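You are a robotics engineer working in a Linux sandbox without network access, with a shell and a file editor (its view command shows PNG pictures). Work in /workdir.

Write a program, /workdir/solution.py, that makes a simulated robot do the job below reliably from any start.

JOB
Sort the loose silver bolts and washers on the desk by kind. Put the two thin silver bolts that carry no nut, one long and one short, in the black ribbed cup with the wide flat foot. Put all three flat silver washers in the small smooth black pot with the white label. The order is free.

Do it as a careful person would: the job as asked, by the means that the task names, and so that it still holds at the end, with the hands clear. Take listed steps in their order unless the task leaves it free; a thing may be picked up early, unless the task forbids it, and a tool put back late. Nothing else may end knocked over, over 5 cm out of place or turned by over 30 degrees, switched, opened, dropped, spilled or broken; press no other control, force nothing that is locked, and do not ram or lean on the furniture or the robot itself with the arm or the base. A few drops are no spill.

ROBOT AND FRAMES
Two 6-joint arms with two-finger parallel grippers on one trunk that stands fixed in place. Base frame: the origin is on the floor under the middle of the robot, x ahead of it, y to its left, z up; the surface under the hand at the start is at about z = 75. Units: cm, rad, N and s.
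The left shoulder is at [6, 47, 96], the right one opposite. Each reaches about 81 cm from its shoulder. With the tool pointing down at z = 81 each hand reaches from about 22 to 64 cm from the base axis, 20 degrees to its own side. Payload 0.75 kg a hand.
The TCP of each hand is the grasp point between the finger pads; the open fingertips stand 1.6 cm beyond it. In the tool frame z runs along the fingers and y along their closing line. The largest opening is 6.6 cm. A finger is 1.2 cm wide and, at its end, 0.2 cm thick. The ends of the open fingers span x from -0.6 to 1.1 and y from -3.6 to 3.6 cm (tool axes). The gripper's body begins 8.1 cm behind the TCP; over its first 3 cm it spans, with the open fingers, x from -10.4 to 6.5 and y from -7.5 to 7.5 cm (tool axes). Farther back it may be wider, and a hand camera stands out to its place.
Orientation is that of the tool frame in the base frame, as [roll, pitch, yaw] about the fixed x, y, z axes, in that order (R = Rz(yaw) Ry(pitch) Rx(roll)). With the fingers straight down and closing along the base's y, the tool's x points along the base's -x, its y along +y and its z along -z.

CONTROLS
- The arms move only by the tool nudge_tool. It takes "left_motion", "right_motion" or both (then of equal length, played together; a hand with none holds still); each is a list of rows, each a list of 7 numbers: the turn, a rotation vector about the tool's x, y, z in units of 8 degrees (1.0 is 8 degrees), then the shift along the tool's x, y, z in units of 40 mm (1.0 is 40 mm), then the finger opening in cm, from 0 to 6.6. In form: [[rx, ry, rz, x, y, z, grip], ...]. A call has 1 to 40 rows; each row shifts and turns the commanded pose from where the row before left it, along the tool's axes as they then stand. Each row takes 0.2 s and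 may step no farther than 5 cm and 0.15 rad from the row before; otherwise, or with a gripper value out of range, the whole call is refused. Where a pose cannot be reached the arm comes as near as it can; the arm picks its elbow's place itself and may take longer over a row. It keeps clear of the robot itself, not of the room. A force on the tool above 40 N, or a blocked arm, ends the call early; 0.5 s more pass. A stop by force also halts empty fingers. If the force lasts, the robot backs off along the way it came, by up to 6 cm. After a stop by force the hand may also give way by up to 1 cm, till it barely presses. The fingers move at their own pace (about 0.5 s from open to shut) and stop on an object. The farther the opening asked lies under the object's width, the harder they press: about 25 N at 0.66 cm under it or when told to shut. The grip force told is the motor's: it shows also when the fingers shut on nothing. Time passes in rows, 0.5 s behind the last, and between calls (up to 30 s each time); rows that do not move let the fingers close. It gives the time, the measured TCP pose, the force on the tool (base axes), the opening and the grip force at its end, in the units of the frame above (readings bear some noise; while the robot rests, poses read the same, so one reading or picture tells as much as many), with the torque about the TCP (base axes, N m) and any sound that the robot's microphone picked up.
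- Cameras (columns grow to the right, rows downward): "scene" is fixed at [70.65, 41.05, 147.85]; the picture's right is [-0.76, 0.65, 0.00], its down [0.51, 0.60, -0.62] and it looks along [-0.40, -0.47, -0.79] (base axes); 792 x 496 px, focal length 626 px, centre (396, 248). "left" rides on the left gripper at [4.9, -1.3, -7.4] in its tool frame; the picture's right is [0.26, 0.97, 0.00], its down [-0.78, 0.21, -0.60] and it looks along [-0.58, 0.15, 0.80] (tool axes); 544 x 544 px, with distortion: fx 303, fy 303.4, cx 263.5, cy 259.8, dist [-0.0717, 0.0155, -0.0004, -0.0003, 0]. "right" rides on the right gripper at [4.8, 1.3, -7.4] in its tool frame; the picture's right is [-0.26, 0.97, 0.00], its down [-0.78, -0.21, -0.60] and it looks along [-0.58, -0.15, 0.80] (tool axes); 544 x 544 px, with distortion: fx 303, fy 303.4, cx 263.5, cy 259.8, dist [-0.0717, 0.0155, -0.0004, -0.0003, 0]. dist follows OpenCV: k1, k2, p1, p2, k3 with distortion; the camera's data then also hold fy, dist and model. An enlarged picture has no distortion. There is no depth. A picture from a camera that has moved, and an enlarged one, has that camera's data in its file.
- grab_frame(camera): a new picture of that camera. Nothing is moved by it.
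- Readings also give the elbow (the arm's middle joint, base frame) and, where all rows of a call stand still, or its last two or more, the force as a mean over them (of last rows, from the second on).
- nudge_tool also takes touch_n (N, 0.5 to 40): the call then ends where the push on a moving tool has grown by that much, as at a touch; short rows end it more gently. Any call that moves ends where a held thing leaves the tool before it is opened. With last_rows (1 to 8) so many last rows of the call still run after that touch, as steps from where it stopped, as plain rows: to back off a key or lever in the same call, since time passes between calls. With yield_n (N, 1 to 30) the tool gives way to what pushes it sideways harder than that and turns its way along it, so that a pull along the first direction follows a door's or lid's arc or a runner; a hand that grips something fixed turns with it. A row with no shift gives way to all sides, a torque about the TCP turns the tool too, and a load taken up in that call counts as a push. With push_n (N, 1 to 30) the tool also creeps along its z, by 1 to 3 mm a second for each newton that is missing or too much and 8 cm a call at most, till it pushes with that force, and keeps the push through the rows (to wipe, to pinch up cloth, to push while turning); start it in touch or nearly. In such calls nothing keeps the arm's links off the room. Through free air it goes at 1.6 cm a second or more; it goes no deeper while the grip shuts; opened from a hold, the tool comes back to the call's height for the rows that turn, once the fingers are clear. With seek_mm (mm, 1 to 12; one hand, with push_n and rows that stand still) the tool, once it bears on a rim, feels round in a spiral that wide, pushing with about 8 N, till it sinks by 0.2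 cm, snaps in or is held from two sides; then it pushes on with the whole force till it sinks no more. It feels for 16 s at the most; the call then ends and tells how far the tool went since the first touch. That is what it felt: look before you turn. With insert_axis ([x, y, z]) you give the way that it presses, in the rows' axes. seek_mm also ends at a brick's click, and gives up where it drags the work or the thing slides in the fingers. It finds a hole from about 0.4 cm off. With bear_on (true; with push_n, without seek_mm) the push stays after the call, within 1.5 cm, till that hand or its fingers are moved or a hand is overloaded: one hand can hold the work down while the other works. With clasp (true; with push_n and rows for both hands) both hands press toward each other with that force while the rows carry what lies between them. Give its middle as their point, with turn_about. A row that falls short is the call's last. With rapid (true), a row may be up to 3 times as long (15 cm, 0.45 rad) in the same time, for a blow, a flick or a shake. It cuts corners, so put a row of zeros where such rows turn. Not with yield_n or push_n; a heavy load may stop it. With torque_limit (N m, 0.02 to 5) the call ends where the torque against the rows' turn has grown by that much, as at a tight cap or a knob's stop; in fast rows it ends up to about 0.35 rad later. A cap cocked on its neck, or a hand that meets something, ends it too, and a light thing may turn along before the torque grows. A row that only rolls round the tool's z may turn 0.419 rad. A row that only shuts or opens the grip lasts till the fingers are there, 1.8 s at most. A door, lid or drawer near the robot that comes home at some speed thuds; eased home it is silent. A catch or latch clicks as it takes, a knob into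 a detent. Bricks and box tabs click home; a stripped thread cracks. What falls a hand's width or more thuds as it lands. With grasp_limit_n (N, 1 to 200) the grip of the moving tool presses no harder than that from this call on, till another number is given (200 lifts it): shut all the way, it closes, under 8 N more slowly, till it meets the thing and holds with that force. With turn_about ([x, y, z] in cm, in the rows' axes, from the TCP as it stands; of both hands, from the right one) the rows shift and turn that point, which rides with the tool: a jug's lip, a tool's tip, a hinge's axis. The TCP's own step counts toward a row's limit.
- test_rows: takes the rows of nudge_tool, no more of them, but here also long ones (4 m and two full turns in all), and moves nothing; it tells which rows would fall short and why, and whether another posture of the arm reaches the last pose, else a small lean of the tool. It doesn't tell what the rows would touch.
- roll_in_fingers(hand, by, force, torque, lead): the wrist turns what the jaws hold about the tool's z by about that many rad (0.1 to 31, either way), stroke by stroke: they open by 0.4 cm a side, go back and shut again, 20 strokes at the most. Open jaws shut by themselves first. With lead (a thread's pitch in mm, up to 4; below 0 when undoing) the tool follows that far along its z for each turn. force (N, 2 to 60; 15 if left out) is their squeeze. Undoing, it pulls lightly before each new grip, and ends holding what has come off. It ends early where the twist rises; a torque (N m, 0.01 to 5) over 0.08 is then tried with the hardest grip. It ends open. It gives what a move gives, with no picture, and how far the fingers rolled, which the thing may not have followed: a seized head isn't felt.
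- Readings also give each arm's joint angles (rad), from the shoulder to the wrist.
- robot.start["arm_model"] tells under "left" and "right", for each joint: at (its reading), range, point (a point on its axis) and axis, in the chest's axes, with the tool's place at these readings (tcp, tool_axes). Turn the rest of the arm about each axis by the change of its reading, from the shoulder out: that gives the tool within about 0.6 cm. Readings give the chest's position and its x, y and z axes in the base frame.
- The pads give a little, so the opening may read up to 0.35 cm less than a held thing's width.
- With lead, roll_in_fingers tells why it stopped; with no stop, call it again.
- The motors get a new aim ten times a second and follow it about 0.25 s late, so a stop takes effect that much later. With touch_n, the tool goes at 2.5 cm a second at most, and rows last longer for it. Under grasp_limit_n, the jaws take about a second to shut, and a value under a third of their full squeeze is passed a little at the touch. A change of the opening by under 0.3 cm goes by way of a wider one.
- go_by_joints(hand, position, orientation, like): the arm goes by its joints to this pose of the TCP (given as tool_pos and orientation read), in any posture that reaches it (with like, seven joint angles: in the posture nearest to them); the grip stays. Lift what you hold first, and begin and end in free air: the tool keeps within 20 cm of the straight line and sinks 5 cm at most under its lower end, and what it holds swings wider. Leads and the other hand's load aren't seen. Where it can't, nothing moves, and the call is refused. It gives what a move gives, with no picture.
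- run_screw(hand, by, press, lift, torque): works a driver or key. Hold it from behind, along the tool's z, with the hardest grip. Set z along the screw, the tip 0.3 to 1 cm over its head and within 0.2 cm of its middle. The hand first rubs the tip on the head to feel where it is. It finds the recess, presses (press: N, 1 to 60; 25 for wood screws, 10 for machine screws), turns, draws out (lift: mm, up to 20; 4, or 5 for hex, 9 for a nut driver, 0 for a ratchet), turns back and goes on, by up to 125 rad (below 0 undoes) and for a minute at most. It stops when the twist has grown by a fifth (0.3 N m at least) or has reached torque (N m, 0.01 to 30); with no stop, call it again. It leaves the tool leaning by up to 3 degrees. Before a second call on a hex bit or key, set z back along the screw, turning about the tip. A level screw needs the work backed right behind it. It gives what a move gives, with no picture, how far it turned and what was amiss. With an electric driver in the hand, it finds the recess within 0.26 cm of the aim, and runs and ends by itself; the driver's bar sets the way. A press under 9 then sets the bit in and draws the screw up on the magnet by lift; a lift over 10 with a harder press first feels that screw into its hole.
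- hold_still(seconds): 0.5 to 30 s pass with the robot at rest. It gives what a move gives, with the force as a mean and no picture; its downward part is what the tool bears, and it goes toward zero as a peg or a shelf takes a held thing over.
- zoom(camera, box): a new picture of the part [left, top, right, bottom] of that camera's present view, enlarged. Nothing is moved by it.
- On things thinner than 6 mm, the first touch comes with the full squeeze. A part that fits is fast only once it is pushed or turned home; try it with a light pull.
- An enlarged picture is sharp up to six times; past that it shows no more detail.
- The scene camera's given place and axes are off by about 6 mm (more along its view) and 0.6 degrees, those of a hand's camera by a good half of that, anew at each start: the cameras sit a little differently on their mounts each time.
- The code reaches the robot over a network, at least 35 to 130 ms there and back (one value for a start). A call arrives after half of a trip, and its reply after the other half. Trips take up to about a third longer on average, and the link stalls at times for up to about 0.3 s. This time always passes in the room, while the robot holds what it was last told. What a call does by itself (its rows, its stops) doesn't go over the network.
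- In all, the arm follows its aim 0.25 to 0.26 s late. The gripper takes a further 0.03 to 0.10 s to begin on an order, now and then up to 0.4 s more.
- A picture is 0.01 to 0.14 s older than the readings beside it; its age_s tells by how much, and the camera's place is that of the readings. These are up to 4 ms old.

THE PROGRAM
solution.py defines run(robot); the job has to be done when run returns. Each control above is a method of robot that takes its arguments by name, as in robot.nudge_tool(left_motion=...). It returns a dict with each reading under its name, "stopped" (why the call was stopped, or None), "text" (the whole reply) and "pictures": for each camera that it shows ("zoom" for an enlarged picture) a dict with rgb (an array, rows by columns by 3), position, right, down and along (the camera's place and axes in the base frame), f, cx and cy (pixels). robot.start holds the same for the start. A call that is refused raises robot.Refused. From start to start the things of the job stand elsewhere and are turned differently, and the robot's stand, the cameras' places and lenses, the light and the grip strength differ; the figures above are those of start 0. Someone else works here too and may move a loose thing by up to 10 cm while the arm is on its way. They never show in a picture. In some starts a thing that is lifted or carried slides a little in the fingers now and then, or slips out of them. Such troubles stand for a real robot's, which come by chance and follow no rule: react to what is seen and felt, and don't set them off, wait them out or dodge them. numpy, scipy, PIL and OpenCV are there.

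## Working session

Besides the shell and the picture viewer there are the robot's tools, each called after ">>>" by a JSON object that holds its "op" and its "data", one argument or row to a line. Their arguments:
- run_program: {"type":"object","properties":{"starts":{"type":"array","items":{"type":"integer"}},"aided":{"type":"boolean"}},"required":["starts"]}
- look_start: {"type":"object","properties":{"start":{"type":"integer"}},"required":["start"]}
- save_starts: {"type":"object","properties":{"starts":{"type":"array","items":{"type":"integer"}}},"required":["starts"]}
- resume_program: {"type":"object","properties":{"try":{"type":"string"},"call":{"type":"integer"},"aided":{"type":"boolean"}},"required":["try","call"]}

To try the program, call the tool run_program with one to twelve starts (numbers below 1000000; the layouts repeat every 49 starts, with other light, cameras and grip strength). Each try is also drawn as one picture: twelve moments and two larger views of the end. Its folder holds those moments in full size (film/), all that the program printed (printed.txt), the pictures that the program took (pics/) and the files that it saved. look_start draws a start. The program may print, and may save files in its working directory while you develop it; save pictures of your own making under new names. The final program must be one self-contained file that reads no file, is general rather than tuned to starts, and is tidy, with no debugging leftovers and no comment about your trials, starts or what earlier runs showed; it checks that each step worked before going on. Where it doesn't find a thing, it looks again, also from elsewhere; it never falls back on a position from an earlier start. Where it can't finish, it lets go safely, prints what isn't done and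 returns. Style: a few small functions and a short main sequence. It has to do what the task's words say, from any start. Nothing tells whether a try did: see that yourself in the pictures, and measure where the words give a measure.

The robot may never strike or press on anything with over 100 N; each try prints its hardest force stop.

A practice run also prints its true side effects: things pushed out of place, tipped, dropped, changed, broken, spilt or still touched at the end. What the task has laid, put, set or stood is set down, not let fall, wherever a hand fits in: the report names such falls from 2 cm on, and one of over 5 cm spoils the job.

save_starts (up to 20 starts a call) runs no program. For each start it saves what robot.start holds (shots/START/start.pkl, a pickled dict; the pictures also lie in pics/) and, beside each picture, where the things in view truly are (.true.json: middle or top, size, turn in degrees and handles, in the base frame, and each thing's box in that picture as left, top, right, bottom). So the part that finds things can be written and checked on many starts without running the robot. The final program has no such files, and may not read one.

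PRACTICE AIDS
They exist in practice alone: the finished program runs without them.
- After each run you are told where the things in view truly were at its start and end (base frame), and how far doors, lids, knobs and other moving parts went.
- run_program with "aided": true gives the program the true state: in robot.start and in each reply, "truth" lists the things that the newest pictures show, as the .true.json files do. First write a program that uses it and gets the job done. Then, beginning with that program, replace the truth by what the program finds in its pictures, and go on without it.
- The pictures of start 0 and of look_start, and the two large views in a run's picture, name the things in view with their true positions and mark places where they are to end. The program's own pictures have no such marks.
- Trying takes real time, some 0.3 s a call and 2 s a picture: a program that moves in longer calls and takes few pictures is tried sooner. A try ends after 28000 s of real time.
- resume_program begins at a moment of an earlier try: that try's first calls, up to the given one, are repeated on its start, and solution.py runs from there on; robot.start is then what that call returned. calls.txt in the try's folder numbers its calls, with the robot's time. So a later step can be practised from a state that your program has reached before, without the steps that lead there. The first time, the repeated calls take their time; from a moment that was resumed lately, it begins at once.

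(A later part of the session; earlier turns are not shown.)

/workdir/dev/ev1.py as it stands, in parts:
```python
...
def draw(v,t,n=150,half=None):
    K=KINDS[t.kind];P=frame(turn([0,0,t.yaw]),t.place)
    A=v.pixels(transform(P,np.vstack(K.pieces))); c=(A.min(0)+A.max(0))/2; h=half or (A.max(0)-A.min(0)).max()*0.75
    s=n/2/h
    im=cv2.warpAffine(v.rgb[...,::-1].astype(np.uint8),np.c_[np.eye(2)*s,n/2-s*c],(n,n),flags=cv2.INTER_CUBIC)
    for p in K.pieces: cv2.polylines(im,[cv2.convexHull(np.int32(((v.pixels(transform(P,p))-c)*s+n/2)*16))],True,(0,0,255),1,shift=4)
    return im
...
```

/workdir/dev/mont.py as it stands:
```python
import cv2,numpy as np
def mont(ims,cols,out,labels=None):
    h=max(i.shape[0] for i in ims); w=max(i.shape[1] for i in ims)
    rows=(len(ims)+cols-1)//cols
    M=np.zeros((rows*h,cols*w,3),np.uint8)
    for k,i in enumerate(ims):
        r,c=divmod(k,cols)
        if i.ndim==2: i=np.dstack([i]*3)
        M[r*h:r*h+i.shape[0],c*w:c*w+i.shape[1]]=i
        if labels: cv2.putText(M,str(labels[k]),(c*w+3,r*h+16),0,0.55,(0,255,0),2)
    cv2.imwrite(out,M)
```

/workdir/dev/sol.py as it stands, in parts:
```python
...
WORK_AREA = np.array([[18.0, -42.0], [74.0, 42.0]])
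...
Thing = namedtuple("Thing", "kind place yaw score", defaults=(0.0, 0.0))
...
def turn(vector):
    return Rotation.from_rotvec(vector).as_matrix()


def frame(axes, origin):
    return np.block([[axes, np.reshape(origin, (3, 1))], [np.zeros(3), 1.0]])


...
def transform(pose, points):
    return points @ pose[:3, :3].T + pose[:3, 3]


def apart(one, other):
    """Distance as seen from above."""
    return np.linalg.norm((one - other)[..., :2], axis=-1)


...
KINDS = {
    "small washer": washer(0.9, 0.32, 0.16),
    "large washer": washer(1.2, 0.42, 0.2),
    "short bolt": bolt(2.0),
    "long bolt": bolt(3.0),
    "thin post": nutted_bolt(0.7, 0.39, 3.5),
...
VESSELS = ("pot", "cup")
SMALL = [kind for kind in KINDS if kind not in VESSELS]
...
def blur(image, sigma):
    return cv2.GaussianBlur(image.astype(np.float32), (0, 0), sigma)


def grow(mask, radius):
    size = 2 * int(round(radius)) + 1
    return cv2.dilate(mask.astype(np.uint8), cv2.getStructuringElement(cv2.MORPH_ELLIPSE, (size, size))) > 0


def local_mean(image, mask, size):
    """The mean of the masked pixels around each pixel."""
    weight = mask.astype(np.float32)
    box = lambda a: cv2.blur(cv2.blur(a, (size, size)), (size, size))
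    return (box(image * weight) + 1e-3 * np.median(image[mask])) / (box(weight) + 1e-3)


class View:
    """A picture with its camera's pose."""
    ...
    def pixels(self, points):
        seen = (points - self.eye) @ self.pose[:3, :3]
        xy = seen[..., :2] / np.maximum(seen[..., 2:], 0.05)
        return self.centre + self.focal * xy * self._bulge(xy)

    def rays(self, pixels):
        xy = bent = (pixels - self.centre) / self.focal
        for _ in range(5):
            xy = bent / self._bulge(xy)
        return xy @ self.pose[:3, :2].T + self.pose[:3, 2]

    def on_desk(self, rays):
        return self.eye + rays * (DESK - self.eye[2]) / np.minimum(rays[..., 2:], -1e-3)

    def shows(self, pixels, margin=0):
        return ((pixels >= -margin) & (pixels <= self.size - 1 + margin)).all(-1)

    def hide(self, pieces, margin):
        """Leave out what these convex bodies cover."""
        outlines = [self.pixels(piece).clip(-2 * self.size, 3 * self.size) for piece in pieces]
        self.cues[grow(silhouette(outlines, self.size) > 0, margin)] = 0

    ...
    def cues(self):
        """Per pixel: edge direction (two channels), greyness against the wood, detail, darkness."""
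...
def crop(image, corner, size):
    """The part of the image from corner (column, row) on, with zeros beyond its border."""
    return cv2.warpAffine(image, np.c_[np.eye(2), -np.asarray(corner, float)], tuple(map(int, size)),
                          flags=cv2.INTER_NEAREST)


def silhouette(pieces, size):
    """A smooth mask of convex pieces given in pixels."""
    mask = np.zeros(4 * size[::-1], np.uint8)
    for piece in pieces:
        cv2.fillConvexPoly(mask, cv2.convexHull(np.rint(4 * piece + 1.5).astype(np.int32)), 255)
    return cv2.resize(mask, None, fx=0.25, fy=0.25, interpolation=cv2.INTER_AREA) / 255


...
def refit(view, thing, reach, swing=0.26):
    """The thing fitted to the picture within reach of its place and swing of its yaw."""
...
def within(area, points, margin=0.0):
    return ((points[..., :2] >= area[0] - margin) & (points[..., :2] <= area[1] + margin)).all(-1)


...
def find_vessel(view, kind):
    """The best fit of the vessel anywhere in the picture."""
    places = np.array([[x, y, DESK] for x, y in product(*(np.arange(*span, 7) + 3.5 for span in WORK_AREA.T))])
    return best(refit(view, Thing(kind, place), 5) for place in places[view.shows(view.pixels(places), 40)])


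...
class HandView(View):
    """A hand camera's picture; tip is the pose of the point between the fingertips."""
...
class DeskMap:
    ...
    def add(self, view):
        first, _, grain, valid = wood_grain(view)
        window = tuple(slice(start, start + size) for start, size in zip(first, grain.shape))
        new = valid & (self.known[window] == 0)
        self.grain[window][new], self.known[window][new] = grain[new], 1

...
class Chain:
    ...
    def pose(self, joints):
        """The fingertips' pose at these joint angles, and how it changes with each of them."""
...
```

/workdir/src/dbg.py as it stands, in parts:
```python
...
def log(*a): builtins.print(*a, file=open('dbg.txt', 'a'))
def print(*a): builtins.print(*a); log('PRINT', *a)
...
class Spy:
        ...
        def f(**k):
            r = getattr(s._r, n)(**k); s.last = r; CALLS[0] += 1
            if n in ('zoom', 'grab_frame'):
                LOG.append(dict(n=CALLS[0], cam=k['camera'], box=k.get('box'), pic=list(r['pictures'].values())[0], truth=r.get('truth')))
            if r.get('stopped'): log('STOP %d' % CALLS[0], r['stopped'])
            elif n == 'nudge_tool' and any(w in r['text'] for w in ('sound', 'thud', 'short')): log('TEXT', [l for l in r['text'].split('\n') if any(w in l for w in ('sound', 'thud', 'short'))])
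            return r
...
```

>>> {"op": "run_program", "data": {
  "starts": [51,52,55,57,59,61,62,64,65,67,68,107],
  "aided": true
}}

```text
start 51: the program ran to its end; ended at 9 s after 9 calls; force stops 0; side effects: none; picture: runs/012_start51/film.png
truly, at the start (base frame, cm): long six-millimetre bolt middle [41.8, 11.2, 75.4], turned 10.0 degrees; ribbed end cap middle [49.1, 4.2, 76.2], turned 176.0 degrees; short six-millimetre bolt middle [22.5, 7.6, 75.4], turned -128.0 degrees; eight-millimetre washer middle [21.6, 2.5, 75.1], turned -142.0 degrees; small black pot middle [42.9, -19.1, 76.7], turned 109.0 degrees; six-millimetre washer middle [32.2, -1.0, 75.1], turned -102.0 degrees; six-millimetre washer middle [36.5, -11.8, 75.1], turned -96.0 degrees; yellow bolt middle [46.5, -29.0, 76.8], turned -78.0 degrees; yellow nut middle [46.5, -29.0, 76.4], turned -78.0 degrees; big silver bolt middle [50.0, -35.0, 77.1], turned -78.0 degrees; big silver nut middle [50.0, -35.0, 76.5], turned -78.0 degrees; medium spanner middle [58.0, -22.0, 75.4], turned -28.0 degrees; green circuit board middle [58.0, -45.0, 76.0], turned -82.0 degrees; vented controller lid middle [50.9, 27.8, 78.4], turned -61.0 degrees; cross screwdriver middle [72.0, -20.0, 76.5], turned -90.0 degrees; black controller box middle [51.6, 28.1, 76.6], turned -69.0 degrees
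truly, at the end (base frame, cm): long six-millimetre bolt middle [41.8, 11.2, 75.4], turned 10.0 degrees; ribbed end cap middle [49.1, 4.2, 76.2], turned 176.0 degrees; short six-millimetre bolt middle [22.5, 7.6, 75.4], turned -128.0 degrees; eight-millimetre washer middle [21.6, 2.5, 75.1], turned -142.0 degrees; small black pot middle [42.9, -19.1, 76.7], turned 109.0 degrees; six-millimetre washer middle [32.2, -1.0, 75.1], turned -102.0 degrees; six-millimetre washer middle [36.5, -11.8, 75.1], turned -96.0 degrees; yellow bolt middle [46.5, -29.0, 76.8], turned -78.0 degrees; yellow nut middle [46.5, -29.0, 76.4], turned -78.0 degrees; vented controller lid middle [50.9, 27.8, 78.4], turned -61.0 degrees

start 52: the program ran to its end; ended at 8 s after 9 calls; force stops 0; side effects: none; picture: runs/012_start52/film.png
truly, at the start (base frame, cm): long six-millimetre bolt middle [35.3, 15.2, 75.4], turned -102.0 degrees; ribbed end cap middle [50.7, 11.6, 76.2], turned 138.0 degrees; short six-millimetre bolt middle [29.4, 13.3, 75.4], turned 67.0 degrees; eight-millimetre washer middle [24.1, 11.4, 75.1], turned -64.0 degrees; small black pot middle [58.9, -0.4, 76.7], turned 41.0 degrees; six-millimetre washer middle [23.8, -5.0, 75.1], turned -71.0 degrees; six-millimetre washer middle [45.6, -9.3, 75.1], turned 39.0 degrees; yellow bolt middle [51.5, -19.0, 76.8], turned -78.0 degrees; yellow nut middle [51.5, -19.0, 76.4], turned -78.0 degrees; big silver bolt middle [55.0, -25.0, 77.1], turned -78.0 degrees; big silver nut middle [55.0, -25.0, 76.5], turned -78.0 degrees; medium spanner middle [63.0, -12.0, 75.4], turned -28.0 degrees; vented controller lid middle [55.9, 37.8, 78.4], turned -61.0 degrees; black controller box middle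 [56.6, 38.1, 76.6], turned -69.0 degrees
truly, at the end (base frame, cm): long six-millimetre bolt middle [35.3, 15.2, 75.4], turned -102.0 degrees; ribbed end cap middle [50.7, 11.6, 76.2], turned 138.0 degrees; short six-millimetre bolt middle [29.4, 13.3, 75.4], turned 67.0 degrees; eight-millimetre washer middle [24.1, 11.4, 75.1], turned -64.0 degrees; small black pot middle [58.9, -0.4, 76.7], turned 41.0 degrees; six-millimetre washer middle [23.8, -5.0, 75.1], turned -71.0 degrees; six-millimetre washer middle [45.6, -9.3, 75.1], turned 39.0 degrees; yellow bolt middle [51.5, -19.0, 76.8], turned -78.0 degrees; yellow nut middle [51.5, -19.0, 76.4], turned -78.0 degrees

start 55: the program ran to its end; ended at 7 s after 11 calls; force stops 0; side effects: none; picture: runs/012_start55/film.png
truly, at the start (base frame, cm): long six-millimetre bolt middle [40.2, 17.8, 75.4], turned 136.0 degrees; ribbed end cap middle [54.4, 15.0, 76.2], turned -85.0 degrees; short six-millimetre bolt middle [23.9, 6.3, 75.4], turned -48.0 degrees; eight-millimetre washer middle [24.3, -0.6, 75.1], turned -25.0 degrees; small black pot middle [56.2, -10.1, 76.7], turned -164.0 degrees; six-millimetre washer middle [34.9, -8.5, 75.1], turned 102.0 degrees; six-millimetre washer middle [42.2, -18.4, 75.1], turned -122.0 degrees; vented controller lid middle [55.9, 27.8, 78.4], turned -61.0 degrees
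truly, at the end (base frame, cm): long six-millimetre bolt middle [40.2, 17.8, 75.4], turned 136.0 degrees; ribbed end cap middle [54.4, 15.0, 76.2], turned -85.0 degrees; short six-millimetre bolt middle [23.9, 6.3, 75.4], turned -48.0 degrees; eight-millimetre washer middle [24.3, -0.6, 75.1], turned -25.0 degrees; small black pot middle [56.2, -10.1, 76.7], turned -164.0 degrees; six-millimetre washer middle [34.9, -8.5, 75.1], turned 102.0 degrees; six-millimetre washer middle [42.2, -18.4, 75.1], turned -122.0 degrees

start 57: the program ran to its end; ended at 9 s after 10 calls; force stops 0; side effects: none; picture: runs/012_start57/film.png
truly, at the start (base frame, cm): long six-millimetre bolt middle [40.0, 25.5, 75.4], turned 147.0 degrees; ribbed end cap middle [59.5, 18.8, 76.2], turned 19.0 degrees; short six-millimetre bolt middle [32.5, 15.0, 75.4], turned -89.0 degrees; eight-millimetre washer middle [36.0, 3.7, 75.1], turned 9.0 degrees; small black pot middle [52.3, 4.0, 76.7], turned 105.0 degrees; six-millimetre washer middle [28.5, -8.2, 75.1], turned -59.0 degrees; six-millimetre washer middle [44.2, -21.2, 75.1], turned 67.0 degrees; vented controller lid middle [60.9, 32.8, 78.4], turned -61.0 degrees; controller power button middle [57.8, 36.0, 76.8], slid to -0.0 (shut 0.0, open 0.2); black controller box middle [61.6, 33.1, 76.6], turned -69.0 degrees; short five-millimetre bolt middle [55.2, 54.1, 75.3], turned -50.0 degrees; yellow bolt middle [56.5, -24.0, 76.8], turned -78.0 degrees; yellow nut middle [56.5, -24.0, 76.4], turned -78.0 degrees
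truly, at the end (base frame, cm): long six-millimetre bolt middle [40.0, 25.5, 75.4], turned 147.0 degrees; ribbed end cap middle [59.5, 18.8, 76.2], turned 19.0 degrees; short six-millimetre bolt middle [32.5, 15.0, 75.4], turned -89.0 degrees; eight-millimetre washer middle [36.0, 3.7, 75.1], turned 9.0 degrees; small black pot middle [52.3, 4.0, 76.7], turned 105.0 degrees; six-millimetre washer middle [28.5, -8.2, 75.1], turned -59.0 degrees; six-millimetre washer middle [44.2, -21.2, 75.1], turned 67.0 degrees
truly, parts that move: controller power button slides from 0 (shut) to 2 (open) mm: -0 at the start, -0 to -0 on the way, -0 at the end

start 59: the program ran to its end; ended at 9 s after 9 calls; force stops 0; side effects: none; picture: runs/012_start59/film.png
truly, at the start (base frame, cm): long six-millimetre bolt middle [39.1, 13.0, 75.4], turned -1.0 degrees; ribbed end cap middle [48.8, 3.7, 76.2], turned 170.0 degrees; short six-millimetre bolt middle [25.1, 11.6, 75.4], turned 44.0 degrees; eight-millimetre washer middle [35.7, 5.1, 75.1], turned -94.0 degrees; small black pot middle [59.5, 4.8, 76.7], turned 11.0 degrees; six-millimetre washer middle [25.6, -1.8, 75.1], turned -109.0 degrees; six-millimetre washer middle [37.4, -11.5, 75.1], turned -98.0 degrees; yellow bolt middle [51.5, -19.0, 76.8], turned -78.0 degrees; yellow nut middle [51.5, -19.0, 76.4], turned -78.0 degrees; vented controller lid middle [55.9, 37.8, 78.4], turned -61.0 degrees; big silver bolt middle [55.0, -25.0, 77.1], turned -78.0 degrees; big silver nut middle [55.0, -25.0, 76.5], turned -78.0 degrees; black controller box middle [56.6, 38.1, 76.6], turned -69.0 degrees; medium spanner middle [63.0, -12.0, 75.4], turned -28.0 degrees
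truly, at the end (base frame, cm): long six-millimetre bolt middle [39.1, 13.0, 75.4], turned -1.0 degrees; ribbed end cap middle [48.8, 3.7, 76.2], turned 170.0 degrees; short six-millimetre bolt middle [25.1, 11.6, 75.4], turned 44.0 degrees; eight-millimetre washer middle [35.7, 5.1, 75.1], turned -94.0 degrees; small black pot middle [59.5, 4.8, 76.7], turned 11.0 degrees; six-millimetre washer middle [25.6, -1.8, 75.1], turned -109.0 degrees; six-millimetre washer middle [37.4, -11.5, 75.1], turned -98.0 degrees; yellow bolt middle [51.5, -19.0, 76.8], turned -78.0 degrees; yellow nut middle [51.5, -19.0, 76.4], turned -78.0 degrees

start 61: the program ran to its end; ended at 8 s after 9 calls; force stops 0; side effects: none; picture: runs/012_start61/film.png
truly, at the start (base frame, cm): long six-millimetre bolt middle [38.8, 16.0, 75.4], turned -7.0 degrees; ribbed end cap middle [61.4, 13.4, 76.2], turned -24.0 degrees; short six-millimetre bolt middle [23.3, 11.4, 75.4], turned -82.0 degrees; eight-millimetre washer middle [30.5, 6.8, 75.1], turned 43.0 degrees; small black pot middle [47.7, 3.0, 76.7], turned -134.0 degrees; six-millimetre washer middle [31.5, -10.3, 75.1], turned 144.0 degrees; six-millimetre washer middle [42.6, -16.6, 75.1], turned -122.0 degrees; yellow bolt middle [51.5, -19.0, 76.8], turned -78.0 degrees; yellow nut middle [51.5, -19.0, 76.4], turned -78.0 degrees; big silver bolt middle [55.0, -25.0, 77.1], turned -78.0 degrees; big silver nut middle [55.0, -25.0, 76.5], turned -78.0 degrees; medium spanner middle [63.0, -12.0, 75.4], turned -28.0 degrees; green circuit board middle [63.0, -35.0, 76.0], turned -82.0 degrees; soldering iron middle [64.4, -46.5, 79.3], turned -90.0 degrees; vented controller lid middle [55.9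, 37.8, 78.4], turned -61.0 degrees; cross screwdriver middle [77.0, -10.0, 76.5], turned -90.0 degrees
truly, at the end (base frame, cm): long six-millimetre bolt middle [38.8, 16.0, 75.4], turned -7.0 degrees; ribbed end cap middle [61.4, 13.4, 76.2], turned -24.0 degrees; short six-millimetre bolt middle [23.3, 11.4, 75.4], turned -82.0 degrees; eight-millimetre washer middle [30.5, 6.8, 75.1], turned 43.0 degrees; small black pot middle [47.7, 3.0, 76.7], turned -134.0 degrees; six-millimetre washer middle [31.5, -10.3, 75.1], turned 144.0 degrees; six-millimetre washer middle [42.6, -16.6, 75.1], turned -122.0 degrees; yellow bolt middle [51.5, -19.0, 76.8], turned -78.0 degrees; yellow nut middle [51.5, -19.0, 76.4], turned -78.0 degrees

start 62: the program ran to its end; ended at 0 s after 1 calls; force stops 0; side effects: none; picture: runs/012_start62/film.png
truly, at the start (base frame, cm): long six-millimetre bolt middle [36.9, 15.2, 75.4], turned -94.0 degrees; ribbed end cap middle [48.2, 16.9, 76.2], turned 10.0 degrees; short six-millimetre bolt middle [30.1, 1.5, 75.4], turned 116.0 degrees; eight-millimetre washer middle [31.3, -10.1, 75.1], turned -132.0 degrees; small black pot middle [50.6, -9.9, 76.7], turned 124.0 degrees; six-millimetre washer middle [28.5, -12.1, 75.1], turned 104.0 degrees; six-millimetre washer middle [38.3, -25.4, 75.1], turned 175.0 degrees; vented controller lid middle [55.9, 27.8, 78.4], turned -61.0 degrees; yellow bolt middle [51.5, -29.0, 76.8], turned -78.0 degrees; yellow nut middle [51.5, -29.0, 76.4], turned -78.0 degrees; black controller box middle [56.6, 28.1, 76.6], turned -69.0 degrees; big silver bolt middle [55.0, -35.0, 77.1], turned -78.0 degrees; big silver nut middle [55.0, -35.0, 76.5], turned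 -78.0 degrees
truly, at the end (base frame, cm): long six-millimetre bolt middle [36.9, 15.2, 75.4], turned -94.0 degrees; ribbed end cap middle [48.2, 16.9, 76.2], turned 10.0 degrees; short six-millimetre bolt middle [30.1, 1.5, 75.4], turned 116.0 degrees; eight-millimetre washer middle [31.3, -10.1, 75.1], turned -132.0 degrees; small black pot middle [50.6, -9.9, 76.7], turned 124.0 degrees; six-millimetre washer middle [28.5, -12.1, 75.1], turned 104.0 degrees; six-millimetre washer middle [38.3, -25.4, 75.1], turned 175.0 degrees; vented controller lid middle [55.9, 27.8, 78.4], turned -61.0 degrees; yellow bolt middle [51.5, -29.0, 76.8], turned -78.0 degrees; yellow nut middle [51.5, -29.0, 76.4], turned -78.0 degrees; black controller box middle [56.6, 28.1, 76.6], turned -69.0 degrees; big silver bolt middle [55.0, -35.0, 77.1], turned -78.0 degrees; big silver nut middle [55.0, -35.0, 76.5], turned -78.0 degrees
Traceback (most recent call last):
  File "solution.py", line 988, in run
    try: _run(Spy(robot))
         ~~~~^^^^^^^^^^^^
  File "solution.py", line 996, in _run
    for arm in arms: arm.park()
                     ~~~~~~~~^^
  File "solution.py", line 625, in park
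    self.move(offset(goal, self.bias))
    ~~~~~~~~~^^^^^^^^^^^^^^^^^^^^^^^^^
  File "solution.py", line 963, in new
    r = old(*a, **k); after(r, *a, **k); return r
  File "solution.py", line 556, in move
    self._play(commands[first:first + 40])
    ~~~~~~~~~~^^^^^^^^^^^^^^^^^^^^^^^^^^^^
  File "solution.py", line 533, in _play
    reply = self.robot.nudge_tool(**motion, grasp_limit_n=12)
  File "solution.py", line 951, in f
    r = getattr(s._r, n)(**k); s.last = r; CALLS[0] += 1
Refused: 6.61 is not a number from 0 to 6.6

start 64: the program ran to its end; ended at 8 s after 9 calls; force stops 0; side effects: none; picture: runs/012_start64/film.png
truly, at the start (base frame, cm): long six-millimetre bolt middle [42.7, 25.8, 75.4], turned 87.0 degrees; ribbed end cap middle [48.7, 12.3, 76.2], turned 106.0 degrees; short six-millimetre bolt middle [28.4, 14.5, 75.4], turned 13.0 degrees; eight-millimetre washer middle [27.0, 0.4, 75.1], turned -151.0 degrees; small black pot middle [52.8, -3.7, 76.7], turned -51.0 degrees; six-millimetre washer middle [34.7, -12.6, 75.1], turned 92.0 degrees; six-millimetre washer middle [44.0, -16.7, 75.1], turned 88.0 degrees; yellow bolt middle [51.5, -29.0, 76.8], turned -78.0 degrees; yellow nut middle [51.5, -29.0, 76.4], turned -78.0 degrees; big silver bolt middle [55.0, -35.0, 77.1], turned -78.0 degrees; big silver nut middle [55.0, -35.0, 76.5], turned -78.0 degrees; vented controller lid middle [55.9, 27.8, 78.4], turned -61.0 degrees; medium spanner middle [63.0, -22.0, 75.4], turned -28.0 degrees; black controller box middle [56.6, 28.1, 76.6], turned -69.0 degrees
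truly, at the end (base frame, cm): long six-millimetre bolt middle [42.7, 25.8, 75.4], turned 87.0 degrees; ribbed end cap middle [48.7, 12.3, 76.2], turned 106.0 degrees; short six-millimetre bolt middle [28.4, 14.5, 75.4], turned 13.0 degrees; eight-millimetre washer middle [27.0, 0.4, 75.1], turned -151.0 degrees; small black pot middle [52.8, -3.7, 76.7], turned -51.0 degrees; six-millimetre washer middle [34.7, -12.6, 75.1], turned 92.0 degrees; six-millimetre washer middle [44.0, -16.7, 75.1], turned 88.0 degrees; yellow bolt middle [51.5, -29.0, 76.8], turned -78.0 degrees

start 65: the program ran to its end; ended at 9 s after 8 calls; force stops 0; side effects: none; picture: runs/012_start65/film.png
truly, at the start (base frame, cm): long six-millimetre bolt middle [39.2, 21.0, 75.4], turned 138.0 degrees; ribbed end cap middle [58.1, 4.4, 76.2], turned -10.0 degrees; short six-millimetre bolt middle [25.0, 7.4, 75.4], turned 125.0 degrees; eight-millimetre washer middle [31.2, -0.1, 75.1], turned -167.0 degrees; small black pot middle [54.2, -8.1, 76.7], turned -174.0 degrees; six-millimetre washer middle [24.2, -11.5, 75.1], turned -73.0 degrees; six-millimetre washer middle [42.0, -17.8, 75.1], turned 15.0 degrees; yellow bolt middle [51.5, -29.0, 76.8], turned -78.0 degrees; yellow nut middle [51.5, -29.0, 76.4], turned -78.0 degrees; big silver bolt middle [55.0, -35.0, 77.1], turned -78.0 degrees; big silver nut middle [55.0, -35.0, 76.5], turned -78.0 degrees; medium spanner middle [63.0, -22.0, 75.4], turned -28.0 degrees; vented controller lid middle [55.9, 27.8, 78.4], turned -61.0 degrees; black controller box middle [56.6, 28.1, 76.6], turned -69.0 degrees
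truly, at the end (base frame, cm): long six-millimetre bolt middle [39.2, 21.0, 75.4], turned 138.0 degrees; ribbed end cap middle [58.1, 4.4, 76.2], turned -10.0 degrees; short six-millimetre bolt middle [25.0, 7.4, 75.4], turned 125.0 degrees; eight-millimetre washer middle [31.2, -0.1, 75.1], turned -167.0 degrees; small black pot middle [54.2, -8.1, 76.7], turned -174.0 degrees; six-millimetre washer middle [24.2, -11.5, 75.1], turned -73.0 degrees; six-millimetre washer middle [42.0, -17.8, 75.1], turned 15.0 degrees; yellow bolt middle [51.5, -29.0, 76.8], turned -78.0 degrees; yellow nut middle [51.5, -29.0, 76.4], turned -78.0 degrees

start 67: the program ran to its end; ended at 8 s after 10 calls; force stops 0; side effects: none; picture: runs/012_start67/film.png
truly, at the start (base frame, cm): long six-millimetre bolt middle [42.0, 15.0, 75.4], turned 59.0 degrees; ribbed end cap middle [51.4, -1.9, 76.2], turned -161.0 degrees; short six-millimetre bolt middle [25.5, 6.8, 75.4], turned -15.0 degrees; eight-millimetre washer middle [27.8, -3.8, 75.1], turned -65.0 degrees; small black pot middle [51.8, -14.4, 76.7], turned 156.0 degrees; six-millimetre washer middle [33.2, -10.5, 75.1], turned -172.0 degrees; six-millimetre washer middle [36.4, -21.1, 75.1], turned -133.0 degrees; vented controller lid middle [55.9, 22.8, 78.4], turned -61.0 degrees; black controller box middle [56.6, 23.1, 76.6], turned -69.0 degrees
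truly, at the end (base frame, cm): long six-millimetre bolt middle [42.0, 15.0, 75.4], turned 59.0 degrees; ribbed end cap middle [51.4, -1.9, 76.2], turned -161.0 degrees; short six-millimetre bolt middle [25.5, 6.8, 75.4], turned -15.0 degrees; eight-millimetre washer middle [27.8, -3.8, 75.1], turned -65.0 degrees; small black pot middle [51.8, -14.4, 76.7], turned 156.0 degrees; six-millimetre washer middle [33.2, -10.5, 75.1], turned -172.0 degrees; six-millimetre washer middle [36.4, -21.1, 75.1], turned -133.0 degrees

start 68: the program ran to its end; ended at 9 s after 10 calls; force stops 0; side effects: none; picture: runs/012_start68/film.png
truly, at the start (base frame, cm): long six-millimetre bolt middle [36.7, 18.4, 75.4], turned 103.0 degrees; ribbed end cap middle [43.9, 15.1, 76.2], turned 85.0 degrees; short six-millimetre bolt middle [34.5, -1.3, 75.4], turned 65.0 degrees; eight-millimetre washer middle [32.4, -4.8, 75.1], turned -92.0 degrees; small black pot middle [45.1, -9.3, 76.7], turned 81.0 degrees; six-millimetre washer middle [27.1, -11.2, 75.1], turned 40.0 degrees; six-millimetre washer middle [41.2, -25.8, 75.1], turned -51.0 degrees; yellow bolt middle [46.5, -29.0, 76.8], turned -78.0 degrees; yellow nut middle [46.5, -29.0, 76.4], turned -78.0 degrees; big silver bolt middle [50.0, -35.0, 77.1], turned -78.0 degrees; big silver nut middle [50.0, -35.0, 76.5], turned -78.0 degrees; medium spanner middle [58.0, -22.0, 75.4], turned -28.0 degrees; vented controller lid middle [50.9, 27.8, 78.4], turned -61.0 degrees; black controller box middle [51.6, 28.1, 76.6], turned -69.0 degrees; green circuit board middle [58.0, -45.0, 76.0], turned -82.0 degrees; cross screwdriver middle [72.0, -20.0, 76.5], turned -90.0 degrees
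truly, at the end (base frame, cm): long six-millimetre bolt middle [36.7, 18.4, 75.4], turned 103.0 degrees; ribbed end cap middle [43.9, 15.1, 76.2], turned 85.0 degrees; short six-millimetre bolt middle [34.5, -1.3, 75.4], turned 65.0 degrees; eight-millimetre washer middle [32.4, -4.8, 75.1], turned -92.0 degrees; small black pot middle [45.1, -9.3, 76.7], turned 81.0 degrees; six-millimetre washer middle [27.1, -11.2, 75.1], turned 40.0 degrees; six-millimetre washer middle [41.2, -25.8, 75.1], turned -51.0 degrees; yellow bolt middle [46.5, -29.0, 76.8], turned -78.0 degrees; yellow nut middle [46.5, -29.0, 76.4], turned -78.0 degrees; vented controller lid middle [50.9, 27.8, 78.4], turned -61.0 degrees; black controller box middle [51.6, 28.1, 76.6], turned -69.0 degrees

start 107: the program ran to its end; ended at 7 s after 9 calls; force stops 0; side effects: none; picture: runs/012_start107/film.png
truly, at the start (base frame, cm): long six-millimetre bolt middle [35.7, 10.2, 75.4], turned -17.0 degrees; ribbed end cap middle [48.2, 16.5, 76.2], turned -108.0 degrees; short six-millimetre bolt middle [29.3, 3.6, 75.4], turned 60.0 degrees; eight-millimetre washer middle [26.5, -1.3, 75.1], turned -6.0 degrees; small black pot middle [59.2, -4.4, 76.7], turned -103.0 degrees; six-millimetre washer middle [23.8, -18.6, 75.1], turned 42.0 degrees; six-millimetre washer middle [37.5, -21.1, 75.1], turned -8.0 degrees; yellow bolt middle [51.5, -29.0, 76.8], turned -78.0 degrees; yellow nut middle [51.5, -29.0, 76.4], turned -78.0 degrees; big silver bolt middle [55.0, -35.0, 77.1], turned -78.0 degrees; big silver nut middle [55.0, -35.0, 76.5], turned -78.0 degrees
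truly, at the end (base frame, cm): long six-millimetre bolt middle [35.7, 10.2, 75.4], turned -17.0 degrees; ribbed end cap middle [48.2, 16.5, 76.2], turned -108.0 degrees; short six-millimetre bolt middle [29.3, 3.6, 75.4], turned 60.0 degrees; eight-millimetre washer middle [26.5, -1.3, 75.1], turned -6.0 degrees; small black pot middle [59.2, -4.4, 76.7], turned -103.0 degrees; six-millimetre washer middle [23.8, -18.6, 75.1], turned 42.0 degrees; six-millimetre washer middle [37.5, -21.1, 75.1], turned -8.0 degrees; yellow bolt middle [51.5, -29.0, 76.8], turned -78.0 degrees; yellow nut middle [51.5, -29.0, 76.4], turned -78.0 degrees
```

```bash
cd /workdir; python3 - <<'E'
import pickle
L=pickle.load(open('runs/012_start51/log.pkl','rb'))
print([(e['n'],e['cam'],e['box']) for e in L]); print(L[0]['truth'][0]); print(L[2]['truth'][0])
E
```

```text
[(3, 'scene', None), (4, 'scene', [0, 149, 317, 347]), (5, 'scene', [0, 298, 317, 496]), (6, 'scene', [238, 149, 555, 347]), (7, 'scene', [238, 298, 555, 496]), (8, 'scene', [475, 149, 792, 347]), (9, 'scene', [475, 298, 792, 496])]
{'name': 'long six-millimetre bolt', 'centre': [41.8, 11.2, 75.4], 'size': [3.4, 1.2, 1.0], 'yaw': 10.0, 'tilt': 4, 'foot_top_z': [74.8, 76.0]}
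{'name': 'long six-millimetre bolt', 'centre': [41.8, 11.2, 75.4], 'size': [3.4, 1.2, 1.0], 'yaw': 10.0, 'tilt': 4, 'foot_top_z': [74.8, 76.0]}
```

```bash
cd /workdir; cat > dev/ds.py <<'E'
import glob,pickle,os,numpy as np
os.makedirs('dev/sets',exist_ok=True)
seen=set()
for run in sorted(glob.glob('runs/0*'),reverse=True):
    st=int(run.split('start')[1])
    if st in seen or not os.path.exists(run+'/log.pkl') or int(run[5:8]) in (2,5,9,10): continue
    if os.path.exists(f'dev/sets/s{st}.pkl'): continue
    L=pickle.load(open(run+'/log.pkl','rb'))
    w=[i for i,e in enumerate(L) if e.get('cam')=='scene' and not e.get('box')]
    if int(run[5:8])<6:
        whole=L[2]; tiles=[e for e in L if e['tag']=='tile']
    else:
        if not w: continue
        whole=L[w[0]]; tiles=[]
        for e in L[w[0]+1:]:
            if e['cam']!='scene' or 'tag' in e: break
            tiles.append(e)
    seen.add(st)
    pickle.dump(dict(whole=whole['pic'],tiles=[e['pic'] for e in tiles],truth=whole['truth']),open(f'dev/sets/s{st}.pkl','wb'))
    # hand survey: 12 looks in a row
    for i in range(len(L)-12):
        if all(e.get('tag')=='look' for e in L[i:i+12]):
            T={}
            for e in L[i-8:i+12]:
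                for t in e['truth'] or []: T[t['name']+str(np.round(t['centre']))]=t
            wh=[e for e in L[:i] if e['cam']=='scene' and not e['box']][-1]
            pickle.dump(dict(whole=wh['pic'],looks=L[i:i+12],truth=list(T.values())),open(f'dev/sets/h{st}.pkl','wb')); break
E
python3 dev/ds.py; ls dev/sets
cat > dev/ev8.py <<'E'
from ev1 import *
def views_of(n):
    D=pickle.load(open(f'dev/sets/{n}.pkl','rb'))
    return D,[View(p) for p in D['tiles']] if 'tiles' in D else [HandView(e['pic'],e['tip'],e['mount'],e['width']) for e in D['looks']]
if __name__=='__main__':
    ims=[]
    for n,i in (('s3',2),('s6',2),('s6',3),('s12',2),('s1',2),('h3',8)):
        D,V=views_of(n); v=V[i]; c=v.cues
        smooth=(~grow(c[...,3]>0.25,1)).astype(np.uint8)
        _,lab,st,_=cv2.connectedComponentsWithStats(smooth,connectivity=4)
        op=(st[:,4]>0.03*smooth.size)[lab]&(lab>0)
        e=c[...,:2]*c[...,3:4]
        rd=blur(np.linalg.norm(e,axis=-1),10)-np.linalg.norm(blur(e,10),axis=-1)
        a=v.rgb[...,::-1].astype(np.uint8); b=np.dstack([c[...,2]*255,op*90,np.clip(rd*1500,0,255)]).astype(np.uint8)
        ims+=[cv2.resize(x,(390,244),interpolation=cv2.INTER_AREA) for x in (a,b)]
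    mont(ims,4,'dev/a.png')
E
python3 dev/ev8.py
```

```text
h11.pkl
h3.pkl
h4.pkl
h5.pkl
h6.pkl
h8.pkl
s0.pkl
s1.pkl
s107.pkl
s11.pkl
s12.pkl
s13.pkl
s14.pkl
s17.pkl
s2.pkl
s3.pkl
s4.pkl
s5.pkl
s51.pkl
s52.pkl
s55.pkl
s57.pkl
s59.pkl
s6.pkl
s61.pkl
s64.pkl
s65.pkl
s67.pkl
s68.pkl
s7.pkl
s8.pkl
s9.pkl
```

View /workdir/dev/a.png

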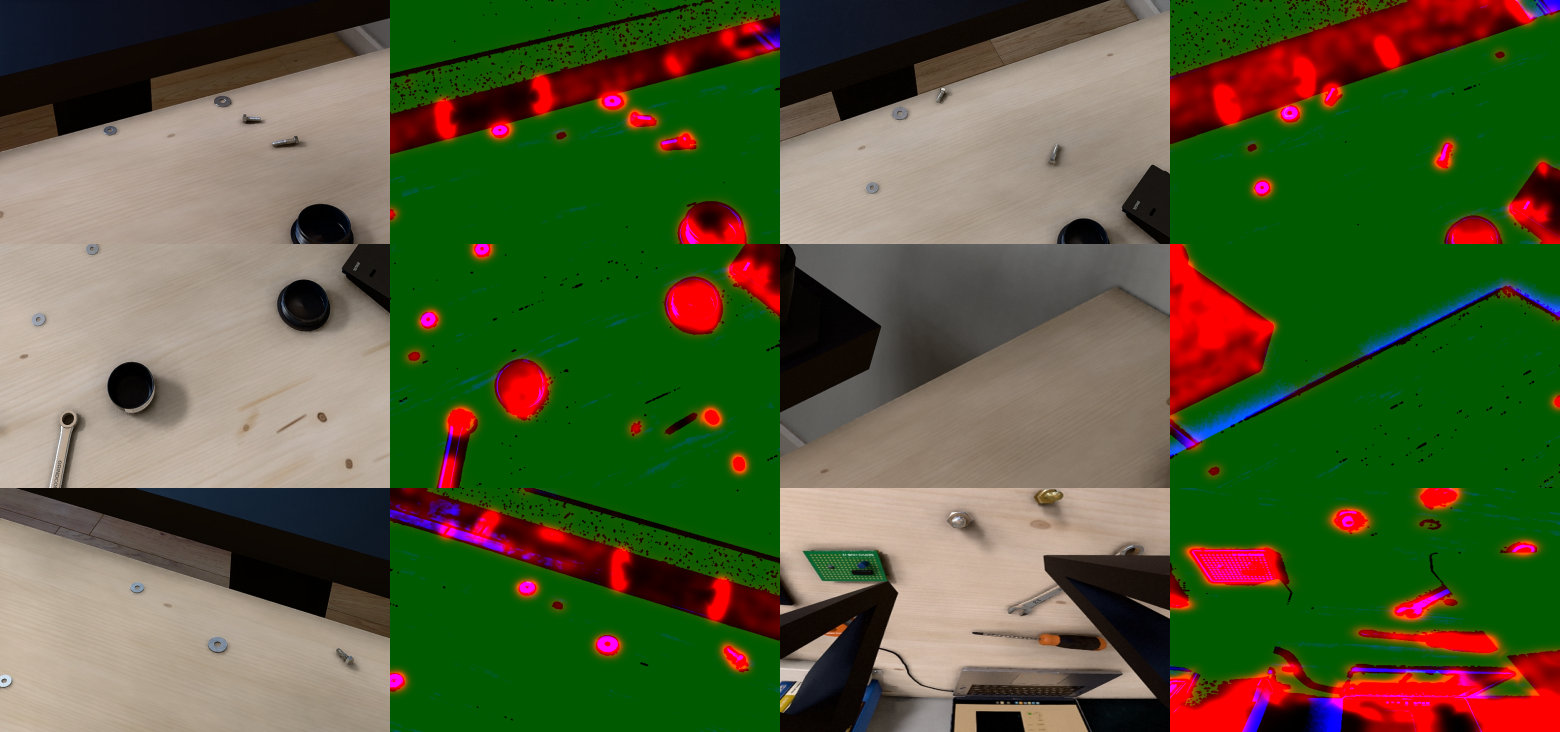

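```bash
cd /workdir; rm dev/sets/h4.pkl dev/sets/h11.pkl; cat > dev/ev9.py <<'E'
from ev8 import *
import os
def extra(v):
    c=v.cues
    smooth=(~grow((c[...,3]>0.25)|(c[...,4]>0.5),1)).astype(np.uint8)
    _,lab,st,_=cv2.connectedComponentsWithStats(smooth,connectivity=4)
    v.open=grow((st[:,4]>0.03*smooth.size)[lab]&(lab>0),2)
    log=np.log(v.rgb+20); blue=blur(log[...,2]-log[...,0],1); light=log.mean(-1)
    m=v.open&(light>np.percentile(light,90)-0.7)
    v.blue=blue-local_mean(blue,m,71); v.light=light-local_mean(light,m,71)
    g=blur(log[...,1]-log[...,0],1); v.green=g-local_mean(g,m,71)
    v.fine=np.abs(blur(light,0.7)-blur(light,1.5))
def seeds(v):
    e=v.cues[...,:2]*v.cues[...,3:4]
    rd=blur(np.linalg.norm(e,axis=-1),10)-np.linalg.norm(blur(e,10),axis=-1)
    pk=(rd>=cv2.dilate(rd,np.ones((25,25))))&(rd>0.06)&(blur(v.open,35)>0.35)
    return [(p[::-1],rd[tuple(p)]) for p in np.argwhere(pk)]
def features(view,t):
    kind=KINDS[t.kind]; pose=frame(turn([0,0,t.yaw]),t.place)
    pieces = [view.pixels(transform(pose, piece)).clip(-view.size / 2, 1.5 * view.size) for piece in kind.pieces]
    scale = min(view.focal[0] / np.linalg.norm(pose[:3, 3] - view.eye), 60)
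    gap, band = 2 + 0.1 * scale, 3 + 0.45 * scale
    corner = np.floor(np.vstack(pieces).min(0) - band).astype(int)
    size = np.ceil(np.vstack(pieces).max(0) + band).astype(int) + 1 - corner
    body = silhouette([piece - corner for piece in pieces], size)
    away = cv2.distanceTransform((body < 0.5).astype(np.uint8), cv2.DIST_L2, 3)
    around=((away > gap) & (away < band))*1.0
    C=crop(view.cues,corner,size); F={}
    def sup(b):
        dv, du = np.gradient(blur(b, 0.6)); slope = np.hypot(du, dv) + 1e-9
        return (C[...,0]*(du**2-dv**2)+C[...,1]*2*du*dv)/slope,slope,np.arctan2(dv,du)
    s,w,a=sup(body); F['out']=s.sum()/w.sum()
    sec=[(s*k).sum()/(w*k).sum() for k in (np.maximum(np.cos(a-b)-0.7,0)+1e-9 for b in np.arange(12)*np.pi/6)]
    F['omin']=min(sec); F['oiso']=np.mean(sec); F['hole']=0
    if kind.hole is not None:
        h=silhouette([view.pixels(transform(pose, kind.hole)) - corner], size); body-=h
        s,w,a=sup(h); F['hole']=s.sum()/w.sum()
    mean=lambda im,m:float((im*m).sum()/(m.sum()+1e-9))
    for i,n in ((2,'grey'),(3,'det'),(4,'dark')): F[n]=mean(C[...,i],body); F['a'+n]=mean(C[...,i],around)
    op=crop(view.open.astype(np.float32),corner,size); F['open']=mean(op,body); F['aopen']=mean(op,around)
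    for n in ('blue','green','light','fine'): F[n]=mean(crop(getattr(view,n),corner,size),body)
    F['scale']=scale; F['inside']=float(view.shows(np.vstack(pieces),-3).all()); F['hid']=mean((C[...,0]==0)*1.0,body+around)
    return F
def work(n):
    D,V=views_of(n); whole=View(D['whole']); ves=[find_vessel(whole,k) for k in VESSELS]
    cup=next(t for t in D['truth'] if 'cap' in t['name']); off=ves[1].place[:2]-cup['centre'][:2]
    out=[];t0=time.time();ns=0
    for i,v in enumerate(V):
        extra(v); v.hide([p+x.place for x in ves for p in KINDS[x.kind].pieces],6)
        for px,rd in seeds(v):
            place=v.on_desk(v.rays(px))
            if not within(WORK_AREA,place) or v.focal[0]/np.linalg.norm(place-v.eye)<9: continue
            ns+=1
            for k in SMALL:
                t=refit(v,Thing(k,place),3 if 'post' in k else 1.8 if 'bolt' in k else 1,np.pi)
                m=min(D['truth'],key=lambda q:np.linalg.norm(q['centre'][:2]+off-t.place[:2])-(key(q['name'])==k)*.5)
                lab=key(m['name']) if np.linalg.norm(m['centre'][:2]+off-t.place[:2])<2 else None
                out.append(dict(set=n,view=i,seed=ns,rd=rd,thing=t,label=lab,tid=str(m['centre']),**features(v,t)))
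    print(n,ns,'%.0fs'%(time.time()-t0),end='; ',flush=True)
    return out
if __name__=='__main__':
    from multiprocessing import Pool
    cv2.setNumThreads(1)
    R=sum(Pool(2).map(work,sorted(f[:-4] for f in os.listdir('dev/sets')),1),[])
    pickle.dump(R,open('dev/feat.pkl','wb'))
E
OMP_NUM_THREADS=1 python3 dev/ev9.py
cat > dev/ev10.py <<'E'
from ev9 import *
R=pickle.load(open('dev/feat.pkl','rb'))
N=['rd','out','omin','oiso','hole','grey','det','dark','agrey','adet','adark','open','aopen','blue','green','light','fine']
for fam in ('washer','bolt'):
  for S in 'sh':
    P={}
    for r in R:
        if r['set'][0]==S and fam in r['thing'].kind and r['label']==r['thing'].kind and r['inside'] and r['hid']<0.1:
            k=(r['set'],r['view'],r['tid'])
            if k not in P or r['thing'].score>P[k]['thing'].score: P[k]=r
    P=list(P.values())
    Q=[r for r in R if r['set'][0]==S and fam in r['thing'].kind and (r['label'] is None or 'post' in r['label']) and r['thing'].score>0.4]
    print(fam,S,len(P),len({(r['set'],r['tid']) for r in P}),'neg',len(Q))
    for n in ['score']+N:
        g=lambda A:np.array([r['thing'].score if n=='score' else r[n] for r in A])
        if S=='s' or n in('score','out','omin','hole','aopen','green','fine'): print('  %6s'%n,np.percentile(g(P),[0,5,50,95,100]),np.percentile(g(Q),[5,50,95,100]) if Q else '')
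E
python3 dev/ev10.py
```

```text
h5 44 16s; h3 42 18s; h8 37 15s; h6 42 20s; s0 42 21s; s1 52 28s; s107 58 29s; s11 46 25s; s13 28 19s; s12 37 27s; s14 37 29s; s17 36 28s; s2 45 27s; s3 52 28s; s4 54 25s; s5 46 25s; s51 45 20s; s52 40 19s; s55 53 23s; s57 52 23s; s59 42 20s; s6 52 22s; s61 48 17s; s64 48 23s; s65 42 17s; s67 36 16s; s68 42 20s; s7 43 23s; s8 59 25s; s9 35 15s; washer s 105 72 neg 53
   score [0.57 0.65 0.79 0.84 0.86] [0.4  0.44 0.62 0.76]
      rd [0.19 0.27 0.35 0.42 0.46] [0.38 0.61 0.77 0.8 ]
     out [0.58 0.72 0.81 0.9  0.94] [0.46 0.74 0.86 0.89]
    omin [0.31 0.44 0.62 0.82 0.9 ] [-0.08  0.5   0.72  0.8 ]
    oiso [0.57 0.72 0.8  0.9  0.94] [0.45 0.74 0.86 0.89]
    hole [0.25 0.37 0.6  0.92 0.95] [0.08 0.25 0.66 0.81]
    grey [0.37 0.82 0.91 0.99 1.  ] [0.   0.43 0.92 0.96]
     det [0.39 0.53 0.77 0.96 0.98] [0.71 0.9  0.97 0.98]
    dark [0.   0.   0.02 0.06 0.51] [0.01 0.38 0.57 0.58]
   agrey [0.   0.   0.   0.01 0.03] [0.01 0.13 0.23 0.53]
    adet [0.   0.   0.03 0.22 0.35] [0.13 0.43 0.5  0.51]
   adark [0.   0.   0.   0.   0.08] [0.   0.05 0.13 0.15]
    open [0.   0.   0.   0.35 0.72] [0.   0.   0.14 0.71]
   aopen [0.72 0.83 0.99 1.   1.  ] [0.5  0.56 0.89 0.99]
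    blue [0.05 0.09 0.18 0.3  0.38] [-0.18 -0.    0.15  0.16]
   green [0.01 0.03 0.07 0.13 0.15] [-0.07  0.01  0.07  0.08]
   light [-1.01 -0.51 -0.26  0.1   0.15] [-1.14 -0.69 -0.15 -0.08]
    fine [0.02 0.02 0.04 0.07 0.09] [0.03 0.06 0.1  0.11]
washer h 7 4 neg 16
   score [0.62 0.63 0.7  0.83 0.86] [0.4  0.43 0.55 0.55]
     out [0.66 0.69 0.83 0.89 0.9 ] [0.45 0.61 0.76 0.82]
    omin [0.48 0.51 0.64 0.79 0.82] [-0.01  0.32  0.64  0.71]
    hole [0.13 0.2  0.43 0.72 0.79] [0.17 0.62 0.81 0.84]
   aopen [0.84 0.84 0.9  1.   1.  ] [0.26 0.58 0.99 1.  ]
   green [0.02 0.02 0.03 0.04 0.05] [-0.04  0.01  0.04  0.04]
    fine [0.02 0.02 0.03 0.05 0.05] [0.03 0.06 0.1  0.11]
bolt s 62 48 neg 552
   score [0.53 0.63 0.76 0.87 0.92] [0.41 0.5  0.72 0.88]
      rd [0.11 0.19 0.37 0.51 0.66] [0.08 0.28 0.73 0.81]
     out [0.31 0.46 0.59 0.69 0.74] [0.21 0.42 0.56 0.74]
    omin [-0.26 -0.14  0.15  0.47  0.55] [-0.63 -0.24  0.21  0.43]
    oiso [0.28 0.39 0.55 0.66 0.68] [0.12 0.29 0.49 0.68]
    hole [0. 0. 0. 0. 0.] [0. 0. 0. 0.]
    grey [0.27 0.33 0.5  0.64 0.71] [0.   0.6  0.92 0.98]
     det [0.8  0.89 0.98 1.   1.  ] [0.39 0.76 0.97 1.  ]
    dark [0.   0.   0.03 0.1  0.14] [0.   0.   0.13 0.37]
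   agrey [0.   0.   0.   0.01 0.04] [0.   0.12 0.36 0.75]
    adet [0.02 0.06 0.16 0.4  0.64] [0.08 0.29 0.6  0.83]
   adark [0.   0.   0.01 0.1  0.14] [0.   0.01 0.24 0.41]
    open [0.   0.   0.01 0.08 0.11] [0.   0.06 0.64 0.91]
   aopen [0.33 0.52 0.84 0.99 0.99] [0.27 0.49 0.91 1.  ]
    blue [0.   0.02 0.05 0.09 0.11] [-0.15  0.07  0.2   0.4 ]
   green [0.01 0.02 0.03 0.05 0.05] [-0.07  0.03  0.09  0.64]
   light [-0.58 -0.47 -0.33 -0.23 -0.2 ] [-0.56 -0.22  0.09  0.32]
    fine [0.04 0.04 0.06 0.08 0.09] [0.01 0.04 0.07 0.1 ]
bolt h 1 1 neg 94
   score [0.72 0.72 0.72 0.72 0.72] [0.41 0.51 0.67 1.02]
     out [0.61 0.61 0.61 0.61 0.61] [0.22 0.42 0.62 0.78]
    omin [0.29 0.29 0.29 0.29 0.29] [-0.55 -0.14  0.33  0.53]
    hole [0. 0. 0. 0. 0.] [0. 0. 0. 0.]
   aopen [0.7 0.7 0.7 0.7 0.7] [0.14 0.5  0.99 1.  ]
   green [0.02 0.02 0.02 0.02 0.02] [-0.07  0.03  0.08  0.09]
    fine [0.04 0.04 0.04 0.04 0.04] [0.02 0.04 0.09 0.12]
```

```bash
cd /workdir; cat > dev/ev10.py <<'E'
from ev9 import *
R=pickle.load(open('dev/feat.pkl','rb'))
def score(r):
    k=r['thing'].kind; brown=np.clip((-r['blue']-0.01)/0.06,0,1)
    if 'washer' in k: return .6*r['out']+.25*r['hole']+.2*r['grey']-.2*brown-.2*r['dark']-.6*r['agrey']-.2*(1-r['aopen'])-.3*r['adark']
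    if 'bolt' in k: return .7*r['out']+.2*r['grey']-.3*brown+.3*r['det']-.3*r['open']-.4*r['dark']-.8*r['agrey']-.2*(1-r['aopen'])-.2*r['adark']
    return .7*r['out']+.3*r['det']-.4*r['open']-.6*r['agrey']-.2*(1-r['aopen'])-.2*r['adark']-.2*r['dark']
bad=[];good=[];lost=[]
for n in sorted({r['set'] for r in R}):
    A=[r for r in R if r['set']==n and r['inside'] and r['hid']<0.1]
    for r in A: r['s']=score(r); r['t']=r['thing']._replace(score=r['s'])
    out=[]
    for r in sorted(A,key=lambda r:-r['s']):
        if r['s']>0.3 and all(apart(r['t'].place,o['t'].place)>1.8 for o in out): out.append(r)
    for r in out:
        (good if r['label'] and r['label'].split()[-1]==r['t'].kind.split()[-1] else bad).append(r)
        if r in good and r['label']!=r['t'].kind and 'post' not in r['label']: print('size',n,r['label'],end='; ')
    if n[0]=='s':
        D=pickle.load(open(f'dev/sets/{n}.pkl','rb'))
        for t in D['truth']:
            if key(t['name']) in PARTS and str(t['centre']) not in [r['tid'] for r in good if r['set']==n]: print('MISS',n,key(t['name']),t['centre'][:2],len(D['tiles']),end='; ')
print()
for fam in ('washer','bolt','post'): print(fam,np.sort([r['s'] for r in good if fam in r['t'].kind])[:12],np.sort([r['s'] for r in bad if fam in r['t'].kind])[::-1][:12])
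ims=[];lab=[]
for r in sorted([r for r in bad if 'post' not in r['t'].kind],key=lambda r:-r['s'])[:20]+sorted([r for r in good if 'post' not in r['t'].kind],key=lambda r:r['s'])[:10]:
    ims.append(draw(views_of(r['set'])[1][r['view']],r['t'])); lab.append('%s %.2f'%(r['set'],r['s']))
mont(ims,10,'dev/a.png',lab)
E
sed -i 's/if r in good and/if good and r is good[-1] and/' dev/ev10.py; python3 dev/ev10.py
```

```text
size s0 long bolt; MISS s12 small washer [31.5, -10.3] 9; MISS s14 short bolt [40.3, 4.5] 9; MISS s14 small washer [40.4, -5.8] 9; MISS s17 long bolt [37.7, 9.8] 9; MISS s17 large washer [32.2, -3.5] 9; MISS s57 long bolt [40.0, 25.5] 7; MISS s57 short bolt [32.5, 15.0] 7; MISS s57 large washer [36.0, 3.7] 7; MISS s57 small washer [28.5, -8.2] 7; MISS s57 small washer [44.2, -21.2] 7; 
washer [0.57 0.59 0.65 0.65 0.66 0.7  0.71 0.71 0.72 0.72 0.74 0.74] [0.77 0.53 0.45 0.43 0.41 0.4  0.39 0.32]
bolt [0.5  0.54 0.56 0.57 0.6  0.6  0.64 0.65 0.67 0.68 0.68 0.68] [0.79 0.77 0.74 0.67 0.66 0.63 0.6  0.6  0.6  0.6  0.59 0.57]
post [0.52 0.57 0.57 0.58 0.58 0.6  0.61 0.62 0.62 0.64 0.65 0.67] [0.75 0.69 0.68 0.65 0.65 0.64 0.64 0.61 0.61 0.59 0.59 0.58]
```

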